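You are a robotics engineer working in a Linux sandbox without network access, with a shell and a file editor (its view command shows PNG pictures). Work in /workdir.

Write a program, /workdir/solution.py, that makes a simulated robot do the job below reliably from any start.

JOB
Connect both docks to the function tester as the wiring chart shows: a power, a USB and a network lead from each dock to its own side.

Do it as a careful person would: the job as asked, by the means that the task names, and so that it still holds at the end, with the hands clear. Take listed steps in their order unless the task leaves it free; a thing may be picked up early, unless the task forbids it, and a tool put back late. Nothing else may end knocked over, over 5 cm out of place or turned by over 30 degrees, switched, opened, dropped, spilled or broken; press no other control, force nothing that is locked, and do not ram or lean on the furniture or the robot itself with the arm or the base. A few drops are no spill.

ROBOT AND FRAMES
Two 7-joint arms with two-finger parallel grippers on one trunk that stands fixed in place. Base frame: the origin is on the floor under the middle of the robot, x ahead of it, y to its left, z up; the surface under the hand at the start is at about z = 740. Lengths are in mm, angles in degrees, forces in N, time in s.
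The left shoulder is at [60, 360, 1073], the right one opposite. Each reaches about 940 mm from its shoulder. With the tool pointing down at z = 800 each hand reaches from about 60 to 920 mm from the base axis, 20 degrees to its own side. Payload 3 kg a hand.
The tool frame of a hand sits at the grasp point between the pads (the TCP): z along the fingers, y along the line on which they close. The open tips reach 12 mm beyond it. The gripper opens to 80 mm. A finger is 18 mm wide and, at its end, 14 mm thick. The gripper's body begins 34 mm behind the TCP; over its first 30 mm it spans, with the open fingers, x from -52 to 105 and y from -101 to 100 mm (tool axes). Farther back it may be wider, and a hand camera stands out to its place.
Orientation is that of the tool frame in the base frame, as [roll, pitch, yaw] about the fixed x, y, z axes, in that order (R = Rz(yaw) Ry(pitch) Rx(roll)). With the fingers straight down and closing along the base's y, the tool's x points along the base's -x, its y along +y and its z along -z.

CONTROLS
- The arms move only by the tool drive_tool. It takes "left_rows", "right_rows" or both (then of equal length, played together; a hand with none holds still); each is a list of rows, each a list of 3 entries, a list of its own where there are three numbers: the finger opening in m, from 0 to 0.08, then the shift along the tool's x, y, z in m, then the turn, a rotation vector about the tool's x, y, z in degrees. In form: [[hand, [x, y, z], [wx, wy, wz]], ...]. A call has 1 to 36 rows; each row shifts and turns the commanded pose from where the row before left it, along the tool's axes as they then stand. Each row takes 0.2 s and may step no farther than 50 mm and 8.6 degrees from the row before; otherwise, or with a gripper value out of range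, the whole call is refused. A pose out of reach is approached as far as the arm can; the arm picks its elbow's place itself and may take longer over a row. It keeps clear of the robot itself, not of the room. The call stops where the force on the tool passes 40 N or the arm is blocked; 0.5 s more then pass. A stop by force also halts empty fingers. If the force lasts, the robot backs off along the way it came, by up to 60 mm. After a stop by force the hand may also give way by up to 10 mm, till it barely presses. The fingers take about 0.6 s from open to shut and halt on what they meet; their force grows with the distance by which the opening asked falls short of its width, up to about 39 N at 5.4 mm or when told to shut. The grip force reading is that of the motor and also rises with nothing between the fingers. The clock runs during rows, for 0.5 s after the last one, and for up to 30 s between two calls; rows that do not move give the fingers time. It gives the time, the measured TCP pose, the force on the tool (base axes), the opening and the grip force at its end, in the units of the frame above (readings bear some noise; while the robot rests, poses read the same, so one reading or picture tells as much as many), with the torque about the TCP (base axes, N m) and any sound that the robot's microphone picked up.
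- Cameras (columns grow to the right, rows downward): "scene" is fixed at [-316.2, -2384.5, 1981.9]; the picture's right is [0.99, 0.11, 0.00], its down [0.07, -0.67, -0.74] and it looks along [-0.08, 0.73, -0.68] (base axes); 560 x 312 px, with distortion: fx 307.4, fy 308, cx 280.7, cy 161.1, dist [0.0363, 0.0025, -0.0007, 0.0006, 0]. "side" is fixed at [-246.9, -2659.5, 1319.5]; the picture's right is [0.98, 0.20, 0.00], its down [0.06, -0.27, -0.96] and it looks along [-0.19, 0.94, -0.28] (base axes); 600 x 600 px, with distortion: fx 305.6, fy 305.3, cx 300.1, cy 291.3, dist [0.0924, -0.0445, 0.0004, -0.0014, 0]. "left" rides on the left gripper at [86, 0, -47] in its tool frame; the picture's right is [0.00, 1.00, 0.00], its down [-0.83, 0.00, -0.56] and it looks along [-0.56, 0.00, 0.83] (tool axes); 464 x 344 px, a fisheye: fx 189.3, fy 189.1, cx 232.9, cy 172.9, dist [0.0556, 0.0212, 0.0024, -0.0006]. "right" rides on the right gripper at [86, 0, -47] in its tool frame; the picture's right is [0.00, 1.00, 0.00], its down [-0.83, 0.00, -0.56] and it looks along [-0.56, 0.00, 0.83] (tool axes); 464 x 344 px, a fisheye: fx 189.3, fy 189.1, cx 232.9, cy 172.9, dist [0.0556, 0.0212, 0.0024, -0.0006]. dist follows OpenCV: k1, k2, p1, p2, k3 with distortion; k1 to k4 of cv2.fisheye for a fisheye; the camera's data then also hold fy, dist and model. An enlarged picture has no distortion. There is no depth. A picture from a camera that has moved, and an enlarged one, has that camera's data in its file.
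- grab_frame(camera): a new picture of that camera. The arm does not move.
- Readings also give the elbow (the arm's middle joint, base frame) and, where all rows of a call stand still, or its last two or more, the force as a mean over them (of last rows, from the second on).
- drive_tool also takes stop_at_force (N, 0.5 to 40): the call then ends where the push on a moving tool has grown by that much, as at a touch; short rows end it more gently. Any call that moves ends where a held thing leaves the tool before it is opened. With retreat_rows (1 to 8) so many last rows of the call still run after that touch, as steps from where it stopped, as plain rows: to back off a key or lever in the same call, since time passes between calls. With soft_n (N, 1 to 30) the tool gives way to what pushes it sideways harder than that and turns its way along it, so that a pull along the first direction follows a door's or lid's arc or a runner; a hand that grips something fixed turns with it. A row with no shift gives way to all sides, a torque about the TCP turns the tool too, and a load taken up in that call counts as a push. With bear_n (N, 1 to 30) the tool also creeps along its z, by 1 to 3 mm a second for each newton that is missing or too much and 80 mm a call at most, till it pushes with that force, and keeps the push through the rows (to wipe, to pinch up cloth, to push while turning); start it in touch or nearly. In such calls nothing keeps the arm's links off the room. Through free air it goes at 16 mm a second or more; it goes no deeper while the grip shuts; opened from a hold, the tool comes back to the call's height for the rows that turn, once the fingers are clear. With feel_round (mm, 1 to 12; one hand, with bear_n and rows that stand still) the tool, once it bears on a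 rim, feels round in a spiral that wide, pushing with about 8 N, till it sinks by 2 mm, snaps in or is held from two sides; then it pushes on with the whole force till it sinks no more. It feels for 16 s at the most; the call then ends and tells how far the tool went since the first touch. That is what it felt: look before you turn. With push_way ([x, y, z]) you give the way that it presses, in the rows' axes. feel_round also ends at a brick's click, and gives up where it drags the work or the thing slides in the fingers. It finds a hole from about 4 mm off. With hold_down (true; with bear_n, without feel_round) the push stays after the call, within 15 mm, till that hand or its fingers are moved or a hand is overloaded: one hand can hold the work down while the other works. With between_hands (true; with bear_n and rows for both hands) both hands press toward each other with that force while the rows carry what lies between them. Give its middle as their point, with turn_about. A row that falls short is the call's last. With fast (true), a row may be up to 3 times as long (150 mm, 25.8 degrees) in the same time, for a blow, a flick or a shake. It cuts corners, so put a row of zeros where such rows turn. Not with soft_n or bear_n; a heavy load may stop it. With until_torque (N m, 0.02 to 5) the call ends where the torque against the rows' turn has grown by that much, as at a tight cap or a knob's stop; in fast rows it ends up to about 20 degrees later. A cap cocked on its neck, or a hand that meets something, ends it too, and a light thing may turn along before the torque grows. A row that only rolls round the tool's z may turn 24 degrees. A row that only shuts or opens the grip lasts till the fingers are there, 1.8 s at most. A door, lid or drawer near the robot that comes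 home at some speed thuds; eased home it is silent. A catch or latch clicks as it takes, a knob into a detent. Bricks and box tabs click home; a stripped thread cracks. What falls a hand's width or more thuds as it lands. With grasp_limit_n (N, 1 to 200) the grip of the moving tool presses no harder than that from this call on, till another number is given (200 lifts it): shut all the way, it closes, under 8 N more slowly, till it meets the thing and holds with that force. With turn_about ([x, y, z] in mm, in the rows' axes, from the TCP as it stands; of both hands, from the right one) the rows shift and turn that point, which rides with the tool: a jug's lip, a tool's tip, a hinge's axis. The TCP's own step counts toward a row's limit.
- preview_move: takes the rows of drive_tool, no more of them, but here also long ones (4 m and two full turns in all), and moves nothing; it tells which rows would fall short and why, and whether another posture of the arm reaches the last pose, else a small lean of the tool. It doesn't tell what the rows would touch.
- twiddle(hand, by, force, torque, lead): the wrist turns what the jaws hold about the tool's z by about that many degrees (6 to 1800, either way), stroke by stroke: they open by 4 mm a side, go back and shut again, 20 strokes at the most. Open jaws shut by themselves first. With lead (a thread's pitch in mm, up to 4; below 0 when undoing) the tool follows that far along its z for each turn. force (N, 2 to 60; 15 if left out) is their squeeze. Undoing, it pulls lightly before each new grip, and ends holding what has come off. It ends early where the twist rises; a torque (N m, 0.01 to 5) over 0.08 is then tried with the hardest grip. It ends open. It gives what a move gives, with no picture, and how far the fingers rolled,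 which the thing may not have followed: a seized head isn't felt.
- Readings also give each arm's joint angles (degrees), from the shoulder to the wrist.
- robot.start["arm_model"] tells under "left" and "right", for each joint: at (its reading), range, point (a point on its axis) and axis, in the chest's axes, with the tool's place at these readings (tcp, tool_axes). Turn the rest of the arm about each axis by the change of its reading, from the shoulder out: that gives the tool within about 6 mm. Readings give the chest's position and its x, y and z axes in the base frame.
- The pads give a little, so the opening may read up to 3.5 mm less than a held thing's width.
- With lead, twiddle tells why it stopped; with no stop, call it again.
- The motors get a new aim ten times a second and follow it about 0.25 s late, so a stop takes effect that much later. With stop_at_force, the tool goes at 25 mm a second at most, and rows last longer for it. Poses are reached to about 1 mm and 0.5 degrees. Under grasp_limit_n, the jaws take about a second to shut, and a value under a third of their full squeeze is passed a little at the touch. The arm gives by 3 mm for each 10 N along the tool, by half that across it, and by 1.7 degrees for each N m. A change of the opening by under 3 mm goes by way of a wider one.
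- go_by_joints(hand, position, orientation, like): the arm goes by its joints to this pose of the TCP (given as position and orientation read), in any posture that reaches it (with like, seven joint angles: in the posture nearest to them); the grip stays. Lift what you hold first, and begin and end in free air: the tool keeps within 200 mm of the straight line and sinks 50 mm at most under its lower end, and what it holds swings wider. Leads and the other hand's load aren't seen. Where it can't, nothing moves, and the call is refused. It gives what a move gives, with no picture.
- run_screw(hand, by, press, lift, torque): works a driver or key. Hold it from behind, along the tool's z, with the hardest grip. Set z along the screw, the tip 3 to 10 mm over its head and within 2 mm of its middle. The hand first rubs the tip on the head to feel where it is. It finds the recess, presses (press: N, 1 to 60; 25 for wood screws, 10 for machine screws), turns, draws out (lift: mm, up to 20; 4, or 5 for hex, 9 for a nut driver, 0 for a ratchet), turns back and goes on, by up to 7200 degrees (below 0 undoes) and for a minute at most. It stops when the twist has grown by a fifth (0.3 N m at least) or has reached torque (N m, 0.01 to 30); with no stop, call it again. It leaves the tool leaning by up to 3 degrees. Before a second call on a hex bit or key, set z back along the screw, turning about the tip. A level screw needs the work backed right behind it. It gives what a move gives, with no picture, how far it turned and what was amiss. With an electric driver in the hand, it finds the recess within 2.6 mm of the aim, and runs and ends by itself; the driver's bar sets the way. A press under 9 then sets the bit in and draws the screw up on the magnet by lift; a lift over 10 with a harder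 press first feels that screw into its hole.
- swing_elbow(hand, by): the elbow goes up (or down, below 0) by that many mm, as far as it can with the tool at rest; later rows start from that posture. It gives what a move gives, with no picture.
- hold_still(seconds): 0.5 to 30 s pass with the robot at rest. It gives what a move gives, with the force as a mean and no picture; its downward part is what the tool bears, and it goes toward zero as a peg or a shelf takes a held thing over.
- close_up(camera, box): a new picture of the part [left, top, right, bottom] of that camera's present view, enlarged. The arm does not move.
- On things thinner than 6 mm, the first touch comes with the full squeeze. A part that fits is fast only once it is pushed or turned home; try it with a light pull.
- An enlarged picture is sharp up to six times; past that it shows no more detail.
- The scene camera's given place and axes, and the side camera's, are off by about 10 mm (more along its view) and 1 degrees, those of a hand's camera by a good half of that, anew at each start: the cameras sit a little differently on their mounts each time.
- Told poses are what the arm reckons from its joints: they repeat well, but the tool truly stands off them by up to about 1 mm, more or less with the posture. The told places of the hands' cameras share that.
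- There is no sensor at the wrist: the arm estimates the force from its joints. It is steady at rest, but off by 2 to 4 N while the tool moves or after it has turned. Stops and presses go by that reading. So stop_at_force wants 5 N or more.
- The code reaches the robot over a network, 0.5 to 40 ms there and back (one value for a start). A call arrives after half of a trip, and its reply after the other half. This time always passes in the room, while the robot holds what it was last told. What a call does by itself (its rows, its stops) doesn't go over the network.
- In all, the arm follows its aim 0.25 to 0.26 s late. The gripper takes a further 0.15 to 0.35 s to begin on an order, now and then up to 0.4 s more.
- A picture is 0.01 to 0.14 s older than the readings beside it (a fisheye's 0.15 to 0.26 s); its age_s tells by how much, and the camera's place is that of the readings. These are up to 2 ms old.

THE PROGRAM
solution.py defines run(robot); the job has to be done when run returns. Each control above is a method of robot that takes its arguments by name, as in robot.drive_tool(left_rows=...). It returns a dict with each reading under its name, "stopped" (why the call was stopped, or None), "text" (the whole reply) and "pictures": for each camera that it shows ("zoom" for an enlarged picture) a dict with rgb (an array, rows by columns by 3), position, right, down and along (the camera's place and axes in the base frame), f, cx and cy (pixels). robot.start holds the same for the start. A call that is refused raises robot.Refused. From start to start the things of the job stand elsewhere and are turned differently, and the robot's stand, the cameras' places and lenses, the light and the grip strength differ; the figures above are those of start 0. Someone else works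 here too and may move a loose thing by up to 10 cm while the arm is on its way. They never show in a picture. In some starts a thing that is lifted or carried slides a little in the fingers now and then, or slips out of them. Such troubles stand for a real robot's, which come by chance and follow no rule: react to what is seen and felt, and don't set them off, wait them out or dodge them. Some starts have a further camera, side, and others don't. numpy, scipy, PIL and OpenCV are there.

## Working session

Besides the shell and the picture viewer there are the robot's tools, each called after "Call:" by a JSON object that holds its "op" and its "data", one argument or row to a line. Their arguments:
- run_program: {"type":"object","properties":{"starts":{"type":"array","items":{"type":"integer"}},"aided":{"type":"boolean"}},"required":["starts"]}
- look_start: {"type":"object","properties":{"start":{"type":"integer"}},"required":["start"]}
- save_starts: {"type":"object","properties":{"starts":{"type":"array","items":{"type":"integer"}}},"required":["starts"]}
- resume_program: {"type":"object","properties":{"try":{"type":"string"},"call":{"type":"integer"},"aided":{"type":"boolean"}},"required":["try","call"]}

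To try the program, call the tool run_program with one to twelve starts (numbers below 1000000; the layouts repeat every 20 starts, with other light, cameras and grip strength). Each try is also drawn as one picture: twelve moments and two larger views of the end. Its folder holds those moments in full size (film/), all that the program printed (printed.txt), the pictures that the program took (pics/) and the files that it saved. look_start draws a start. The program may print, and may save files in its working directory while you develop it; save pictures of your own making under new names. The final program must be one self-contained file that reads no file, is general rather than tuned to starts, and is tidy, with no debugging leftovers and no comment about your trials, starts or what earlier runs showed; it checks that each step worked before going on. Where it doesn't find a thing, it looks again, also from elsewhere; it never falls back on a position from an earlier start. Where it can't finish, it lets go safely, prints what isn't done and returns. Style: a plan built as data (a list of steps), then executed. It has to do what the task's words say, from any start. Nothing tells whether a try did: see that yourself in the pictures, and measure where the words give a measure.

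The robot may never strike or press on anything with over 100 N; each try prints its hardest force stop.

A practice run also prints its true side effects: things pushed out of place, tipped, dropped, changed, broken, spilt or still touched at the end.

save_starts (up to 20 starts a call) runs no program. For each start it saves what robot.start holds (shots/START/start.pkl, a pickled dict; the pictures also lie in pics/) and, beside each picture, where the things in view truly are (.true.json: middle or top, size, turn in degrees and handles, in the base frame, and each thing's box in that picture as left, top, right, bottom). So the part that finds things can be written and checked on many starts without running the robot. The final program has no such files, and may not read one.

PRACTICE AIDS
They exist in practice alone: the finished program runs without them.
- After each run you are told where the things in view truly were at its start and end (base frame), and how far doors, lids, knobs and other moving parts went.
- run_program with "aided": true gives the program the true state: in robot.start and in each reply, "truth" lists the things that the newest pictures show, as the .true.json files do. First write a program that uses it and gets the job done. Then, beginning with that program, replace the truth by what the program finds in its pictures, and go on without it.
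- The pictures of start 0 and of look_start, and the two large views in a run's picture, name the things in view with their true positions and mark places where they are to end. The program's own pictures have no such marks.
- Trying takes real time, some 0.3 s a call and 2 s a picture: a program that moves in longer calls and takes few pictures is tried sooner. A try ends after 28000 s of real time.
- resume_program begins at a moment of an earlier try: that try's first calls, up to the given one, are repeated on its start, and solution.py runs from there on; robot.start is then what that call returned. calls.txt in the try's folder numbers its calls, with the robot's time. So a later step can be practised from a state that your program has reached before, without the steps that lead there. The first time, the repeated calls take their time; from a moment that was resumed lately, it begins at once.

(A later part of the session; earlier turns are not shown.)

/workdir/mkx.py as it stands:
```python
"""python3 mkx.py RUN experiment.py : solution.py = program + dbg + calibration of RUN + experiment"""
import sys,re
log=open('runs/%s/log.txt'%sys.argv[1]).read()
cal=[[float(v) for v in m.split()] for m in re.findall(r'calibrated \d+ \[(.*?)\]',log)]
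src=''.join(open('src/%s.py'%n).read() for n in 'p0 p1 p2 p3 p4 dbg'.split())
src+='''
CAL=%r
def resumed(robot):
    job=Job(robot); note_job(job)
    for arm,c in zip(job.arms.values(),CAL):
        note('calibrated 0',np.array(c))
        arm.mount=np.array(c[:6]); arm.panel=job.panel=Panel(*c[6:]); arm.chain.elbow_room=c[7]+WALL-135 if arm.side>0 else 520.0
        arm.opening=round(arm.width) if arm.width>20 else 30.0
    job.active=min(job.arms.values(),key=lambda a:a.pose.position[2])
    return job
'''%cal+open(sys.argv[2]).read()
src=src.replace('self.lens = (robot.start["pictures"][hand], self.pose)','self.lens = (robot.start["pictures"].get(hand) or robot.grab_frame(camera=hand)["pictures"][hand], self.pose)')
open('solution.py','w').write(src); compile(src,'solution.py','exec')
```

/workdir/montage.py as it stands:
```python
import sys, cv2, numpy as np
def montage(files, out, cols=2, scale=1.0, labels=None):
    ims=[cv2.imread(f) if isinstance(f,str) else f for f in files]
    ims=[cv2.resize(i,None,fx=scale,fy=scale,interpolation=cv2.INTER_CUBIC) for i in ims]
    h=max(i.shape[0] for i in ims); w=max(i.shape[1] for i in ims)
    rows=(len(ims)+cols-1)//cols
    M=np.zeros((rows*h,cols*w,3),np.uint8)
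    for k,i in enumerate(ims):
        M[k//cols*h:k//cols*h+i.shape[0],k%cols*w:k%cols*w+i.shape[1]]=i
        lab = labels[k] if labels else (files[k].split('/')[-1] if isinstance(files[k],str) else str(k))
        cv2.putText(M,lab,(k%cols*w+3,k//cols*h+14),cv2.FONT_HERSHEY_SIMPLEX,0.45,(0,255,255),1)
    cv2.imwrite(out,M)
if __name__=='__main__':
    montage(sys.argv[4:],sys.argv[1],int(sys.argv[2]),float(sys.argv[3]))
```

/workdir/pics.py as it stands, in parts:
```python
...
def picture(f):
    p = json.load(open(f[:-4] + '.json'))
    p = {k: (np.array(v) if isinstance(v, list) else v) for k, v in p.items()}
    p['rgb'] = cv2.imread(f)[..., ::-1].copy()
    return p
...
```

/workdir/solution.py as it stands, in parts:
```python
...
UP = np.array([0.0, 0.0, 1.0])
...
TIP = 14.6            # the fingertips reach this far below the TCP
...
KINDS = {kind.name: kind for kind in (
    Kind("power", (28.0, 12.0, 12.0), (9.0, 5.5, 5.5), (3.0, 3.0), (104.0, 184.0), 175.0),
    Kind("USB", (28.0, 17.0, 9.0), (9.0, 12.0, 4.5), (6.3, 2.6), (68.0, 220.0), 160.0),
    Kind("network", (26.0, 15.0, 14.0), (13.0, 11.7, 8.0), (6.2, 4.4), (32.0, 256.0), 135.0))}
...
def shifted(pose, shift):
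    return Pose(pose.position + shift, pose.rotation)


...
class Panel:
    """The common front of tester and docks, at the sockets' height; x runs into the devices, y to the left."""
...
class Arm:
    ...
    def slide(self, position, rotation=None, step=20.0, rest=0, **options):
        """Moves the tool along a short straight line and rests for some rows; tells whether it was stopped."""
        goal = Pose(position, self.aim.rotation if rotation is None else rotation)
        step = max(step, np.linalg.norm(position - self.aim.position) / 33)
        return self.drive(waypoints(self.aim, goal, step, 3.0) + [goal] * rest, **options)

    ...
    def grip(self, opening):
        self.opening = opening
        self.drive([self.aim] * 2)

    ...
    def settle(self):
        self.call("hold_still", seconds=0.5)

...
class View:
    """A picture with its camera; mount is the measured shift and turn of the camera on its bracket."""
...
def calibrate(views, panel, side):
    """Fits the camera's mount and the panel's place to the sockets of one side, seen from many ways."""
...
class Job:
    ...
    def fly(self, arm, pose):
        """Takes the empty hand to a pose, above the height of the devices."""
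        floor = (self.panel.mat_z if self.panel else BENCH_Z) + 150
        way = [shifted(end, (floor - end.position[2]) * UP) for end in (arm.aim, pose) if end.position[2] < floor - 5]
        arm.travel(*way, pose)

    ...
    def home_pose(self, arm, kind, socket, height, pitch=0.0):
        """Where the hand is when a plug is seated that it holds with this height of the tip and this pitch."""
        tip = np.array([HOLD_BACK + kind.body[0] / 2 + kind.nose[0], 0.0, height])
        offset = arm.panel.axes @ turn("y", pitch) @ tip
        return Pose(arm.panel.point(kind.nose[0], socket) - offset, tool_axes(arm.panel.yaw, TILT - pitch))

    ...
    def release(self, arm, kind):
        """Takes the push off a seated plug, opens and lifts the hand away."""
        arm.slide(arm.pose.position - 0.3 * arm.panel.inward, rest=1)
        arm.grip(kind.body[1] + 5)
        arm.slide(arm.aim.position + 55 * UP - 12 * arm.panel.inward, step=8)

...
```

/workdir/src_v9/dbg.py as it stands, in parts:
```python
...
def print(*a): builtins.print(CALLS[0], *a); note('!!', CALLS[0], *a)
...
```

View /workdir/v/a.png

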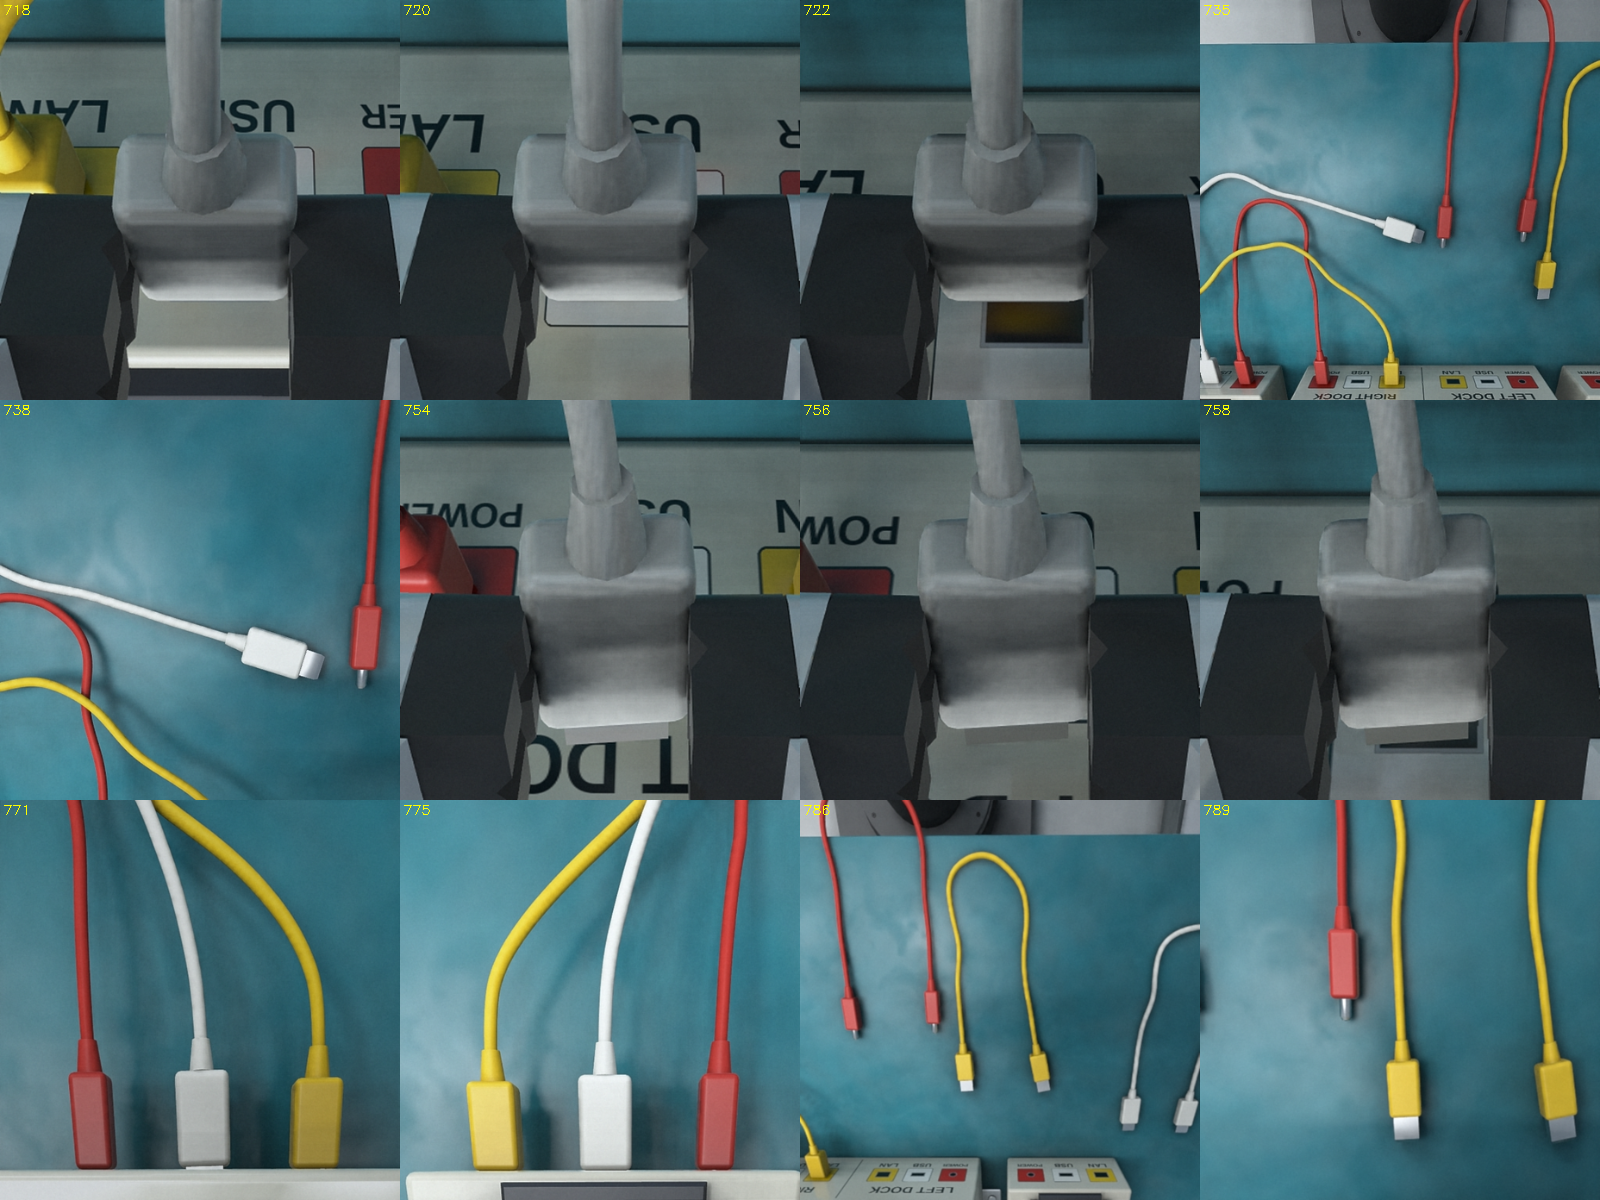

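```bash
cd /workdir; cp solution.py solution_045.py; rm -rf src_v10; cp -r src src_v10; cat > mkcal.py <<'E'
import glob,os,json,sys,cv2,numpy as np
import solution_045 as S
from pics import picture
R='runs/'+sys.argv[1]
fs=sorted(glob.glob(R+'/pics/*_zoom.png'),key=lambda f:int(os.path.basename(f).split('_')[0]))
P=[picture(f) for f in fs[:24]]
high=[k for k,p in enumerate(P) if p['position'][2]>1040]
groups=(P[:high[0]],P[high[2]+1:high[3]])
rough=S.Panel(float(sys.argv[2]),float(sys.argv[3]),775.6,0)
with open(R+'/log.txt','w') as o:
  for g,side in zip(groups,(1,-1)):
    m,p=S.calibrate([S.View(q,np.zeros(6)) for q in g],rough,side)
    print('calibrated 0 [%s]'%' '.join('%.3f'%v for v in [*m,*p.origin,p.yaw]),file=o)
E
python3 mkcal.py 045_start167 529 10; cat runs/045_start167/log.txt
cat > src/x_pull.py <<'E'
def run(robot):
    job = resumed(robot)
    arm, kind = job.arms['right'], KINDS['USB']
    inward = arm.panel.inward
    for socket in (-68.0, -220.0):
        hold = job.home_pose(arm, kind, socket, kind.body[2] / 2 - TIP - 1)
        arm.grip(kind.body[1] + 6)
        job.fly(arm, shifted(hold, 45 * UP - 10 * inward))
        arm.slide(hold.position, step=3, rest=1, stop_at_force=8)
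        arm.grip(0.0)
        arm.settle()
        builtins.print(socket, 'gripped', arm.width, arm.force)
        for back in (0.5, 1, 1.5, 2, 2.5):
            arm.slide(hold.position - back * inward, step=0.5, rest=3)
            builtins.print('  back', back, (arm.pose.position - hold.position).round(2), arm.force, 'snaps', arm.snaps)
        arm.slide(hold.position, step=0.5, rest=3)
        builtins.print('  home', (arm.pose.position - hold.position).round(2), arm.force, 'snaps', arm.snaps)
        job.release(arm, kind)
E
python3 mkx.py 045_start167 src/x_pull.py
```

```text
calibrated 0 [7.857 -0.401 -13.346 0.235 -0.963 -0.105 530.119 9.903 774.804 0.093]
calibrated 0 [6.089 7.838 0.265 0.187 -0.269 -0.022 530.038 10.536 776.504 -0.020]
```

Call:
{"op": "resume_program", "data": {
  "try": "045_start167",
  "call": 775
}}

```text
start 167: the program ran to its end; ended at 1277 s after 37 calls; force stops 2, the hardest at 40 N; side effects: none; picture: runs/046_start167/film.png
truly, at the start (base frame, mm): power lead middle [347.0, 84.0, 743.0]; power plug middle [450.0, 94.0, 746.0], turned -99.0 degrees; power plug middle [442.0, 42.0, 746.0], turned -99.0 degrees; usb lead middle [346.0, 278.0, 742.0]; usb plug middle [447.0, 301.0, 744.0], turned -92.0 degrees; usb plug middle [445.0, 249.0, 744.0], turned -92.0 degrees; network lead middle [345.0, 141.0, 745.0]; network plug middle [434.0, 202.0, 747.0], turned -68.0 degrees; network plug middle [447.0, 150.0, 747.0], turned -67.0 degrees; power lead middle [370.0, -202.0, 743.0]; power plug middle [455.0, -142.0, 746.0], turned -70.0 degrees; power plug middle [472.0, -192.0, 746.0], turned -66.0 degrees; usb lead middle [329.0, -10.0, 742.0]; usb plug middle [432.0, -8.0, 744.0], turned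 -104.0 degrees; usb plug middle [419.0, -59.0, 744.0], turned -104.0 degrees; network lead middle [303.0, -264.0, 744.0]
truly, at the end (base frame, mm): power lead middle [273.0, 66.0, 743.0]; power plug middle [370.0, 103.0, 746.0], turned -91.0 degrees; power plug middle [375.0, 28.0, 746.0], turned -92.0 degrees; usb lead middle [373.0, 329.0, 742.0]; usb plug middle [473.0, 354.0, 744.0], turned -92.0 degrees; usb plug middle [471.0, 297.0, 744.0], turned -88.0 degrees; network lead middle [325.0, 157.0, 743.0]; network plug middle [426.0, 202.0, 747.0], turned -78.0 degrees; network plug middle [426.0, 129.0, 747.0], turned -87.0 degrees; power lead middle [419.0, -133.0, 758.0]; power plug middle [516.0, -94.0, 776.0], turned -90.0 degrees; power plug middle [516.0, -174.0, 776.0], turned -90.0 degrees; usb lead middle [422.0, -135.0, 764.0]; usb plug middle [515.0, -59.0, 774.0], turned -88.0 degrees; usb plug middle [516.0, -210.0, 776.0], turned -90.0 degrees; network lead middle [436.0, -134.0, 765.0]
-68.0 gripped 16.1 [-0.1  0.1 -1.1]
  back 0.5 [-0.61 -0.04 -0.9 ] [-0.1  0.1 -1.1] snaps 0
  back 1 [-0.61 -0.04 -0.9 ] [-0.2  0.  -1.2] snaps 0
  back 1.5 [-0.61 -0.04 -0.9 ] [ 2.1  0.8 -1.2] snaps 0
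  back 2 [-0.61 -0.04 -0.9 ] [ 2.2  0.9 -1.2] snaps 0
  back 2.5 [-0.61 -0.14 -0.9 ] [ 5.1  1.5 -0.8] snaps 0
  home [-0.61 -0.04 -0.8 ] [-0.5 -0.2 -1.4] snaps 0
-220.0 gripped 16.1 [-0.4  0.2  0.1]
  back 0.5 [ 0.14  0.06 -1.2 ] [ 2.6  0.6 -0.1] snaps 0
  back 1 [ 0.14  0.06 -1.2 ] [ 2.7  0.6 -0.2] snaps 0
  back 1.5 [ 0.14  0.06 -1.2 ] [ 5.1  1.1 -0.1] snaps 0
  back 2 [ 0.14  0.06 -1.2 ] [4.9 1.1 0. ] snaps 0
  back 2.5 [-0.06 -0.04 -1.2 ] [7.1 1.4 0. ] snaps 0
  home [ 0.04  0.06 -1.  ] [-0.6  0.8 -0.3] snaps 0
```

```bash
cd /workdir; cp solution_045.py solution.py; r=$(ls runs | tail -1); echo $r; cut -c1-200 runs/$r/log.txt
```

```text
046_start167
   * 0 l [ 390.   340.7 1420.1] F [-0.9 -1.3  1. ] w 46.5  ['3.51 times; it has an f, cx and cy of its own']
   * 0 r [ 596.5 -208.5  917.6] F [ 1.9 -0.6 -1.8] w 21.9  ['3.51 times; it has an f, cx and cy of its own']
calibrated 0 [  7.86  -0.4  -13.35   0.23  -0.96  -0.1  530.12   9.9  774.8    0.09]
calibrated 0 [  6.09   7.84   0.27   0.19  -0.27  -0.02 530.04  10.54 776.5   -0.02]
```

```bash
cd /workdir; cmp solution.py runs/045_start163/solution.py && cmp solution.py runs/044_start164/solution.py && echo "identical to the tested file"; grep -n "open(\|truth\|import " solution.py | grep -v is_open
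```

```text
identical to the tested file
7:from collections import namedtuple
8:from itertools import islice, permutations, product
10:import cv2
11:import numpy as np
12:from scipy.optimize import least_squares, linear_sum_assignment
13:from scipy.spatial.transform import Rotation
```

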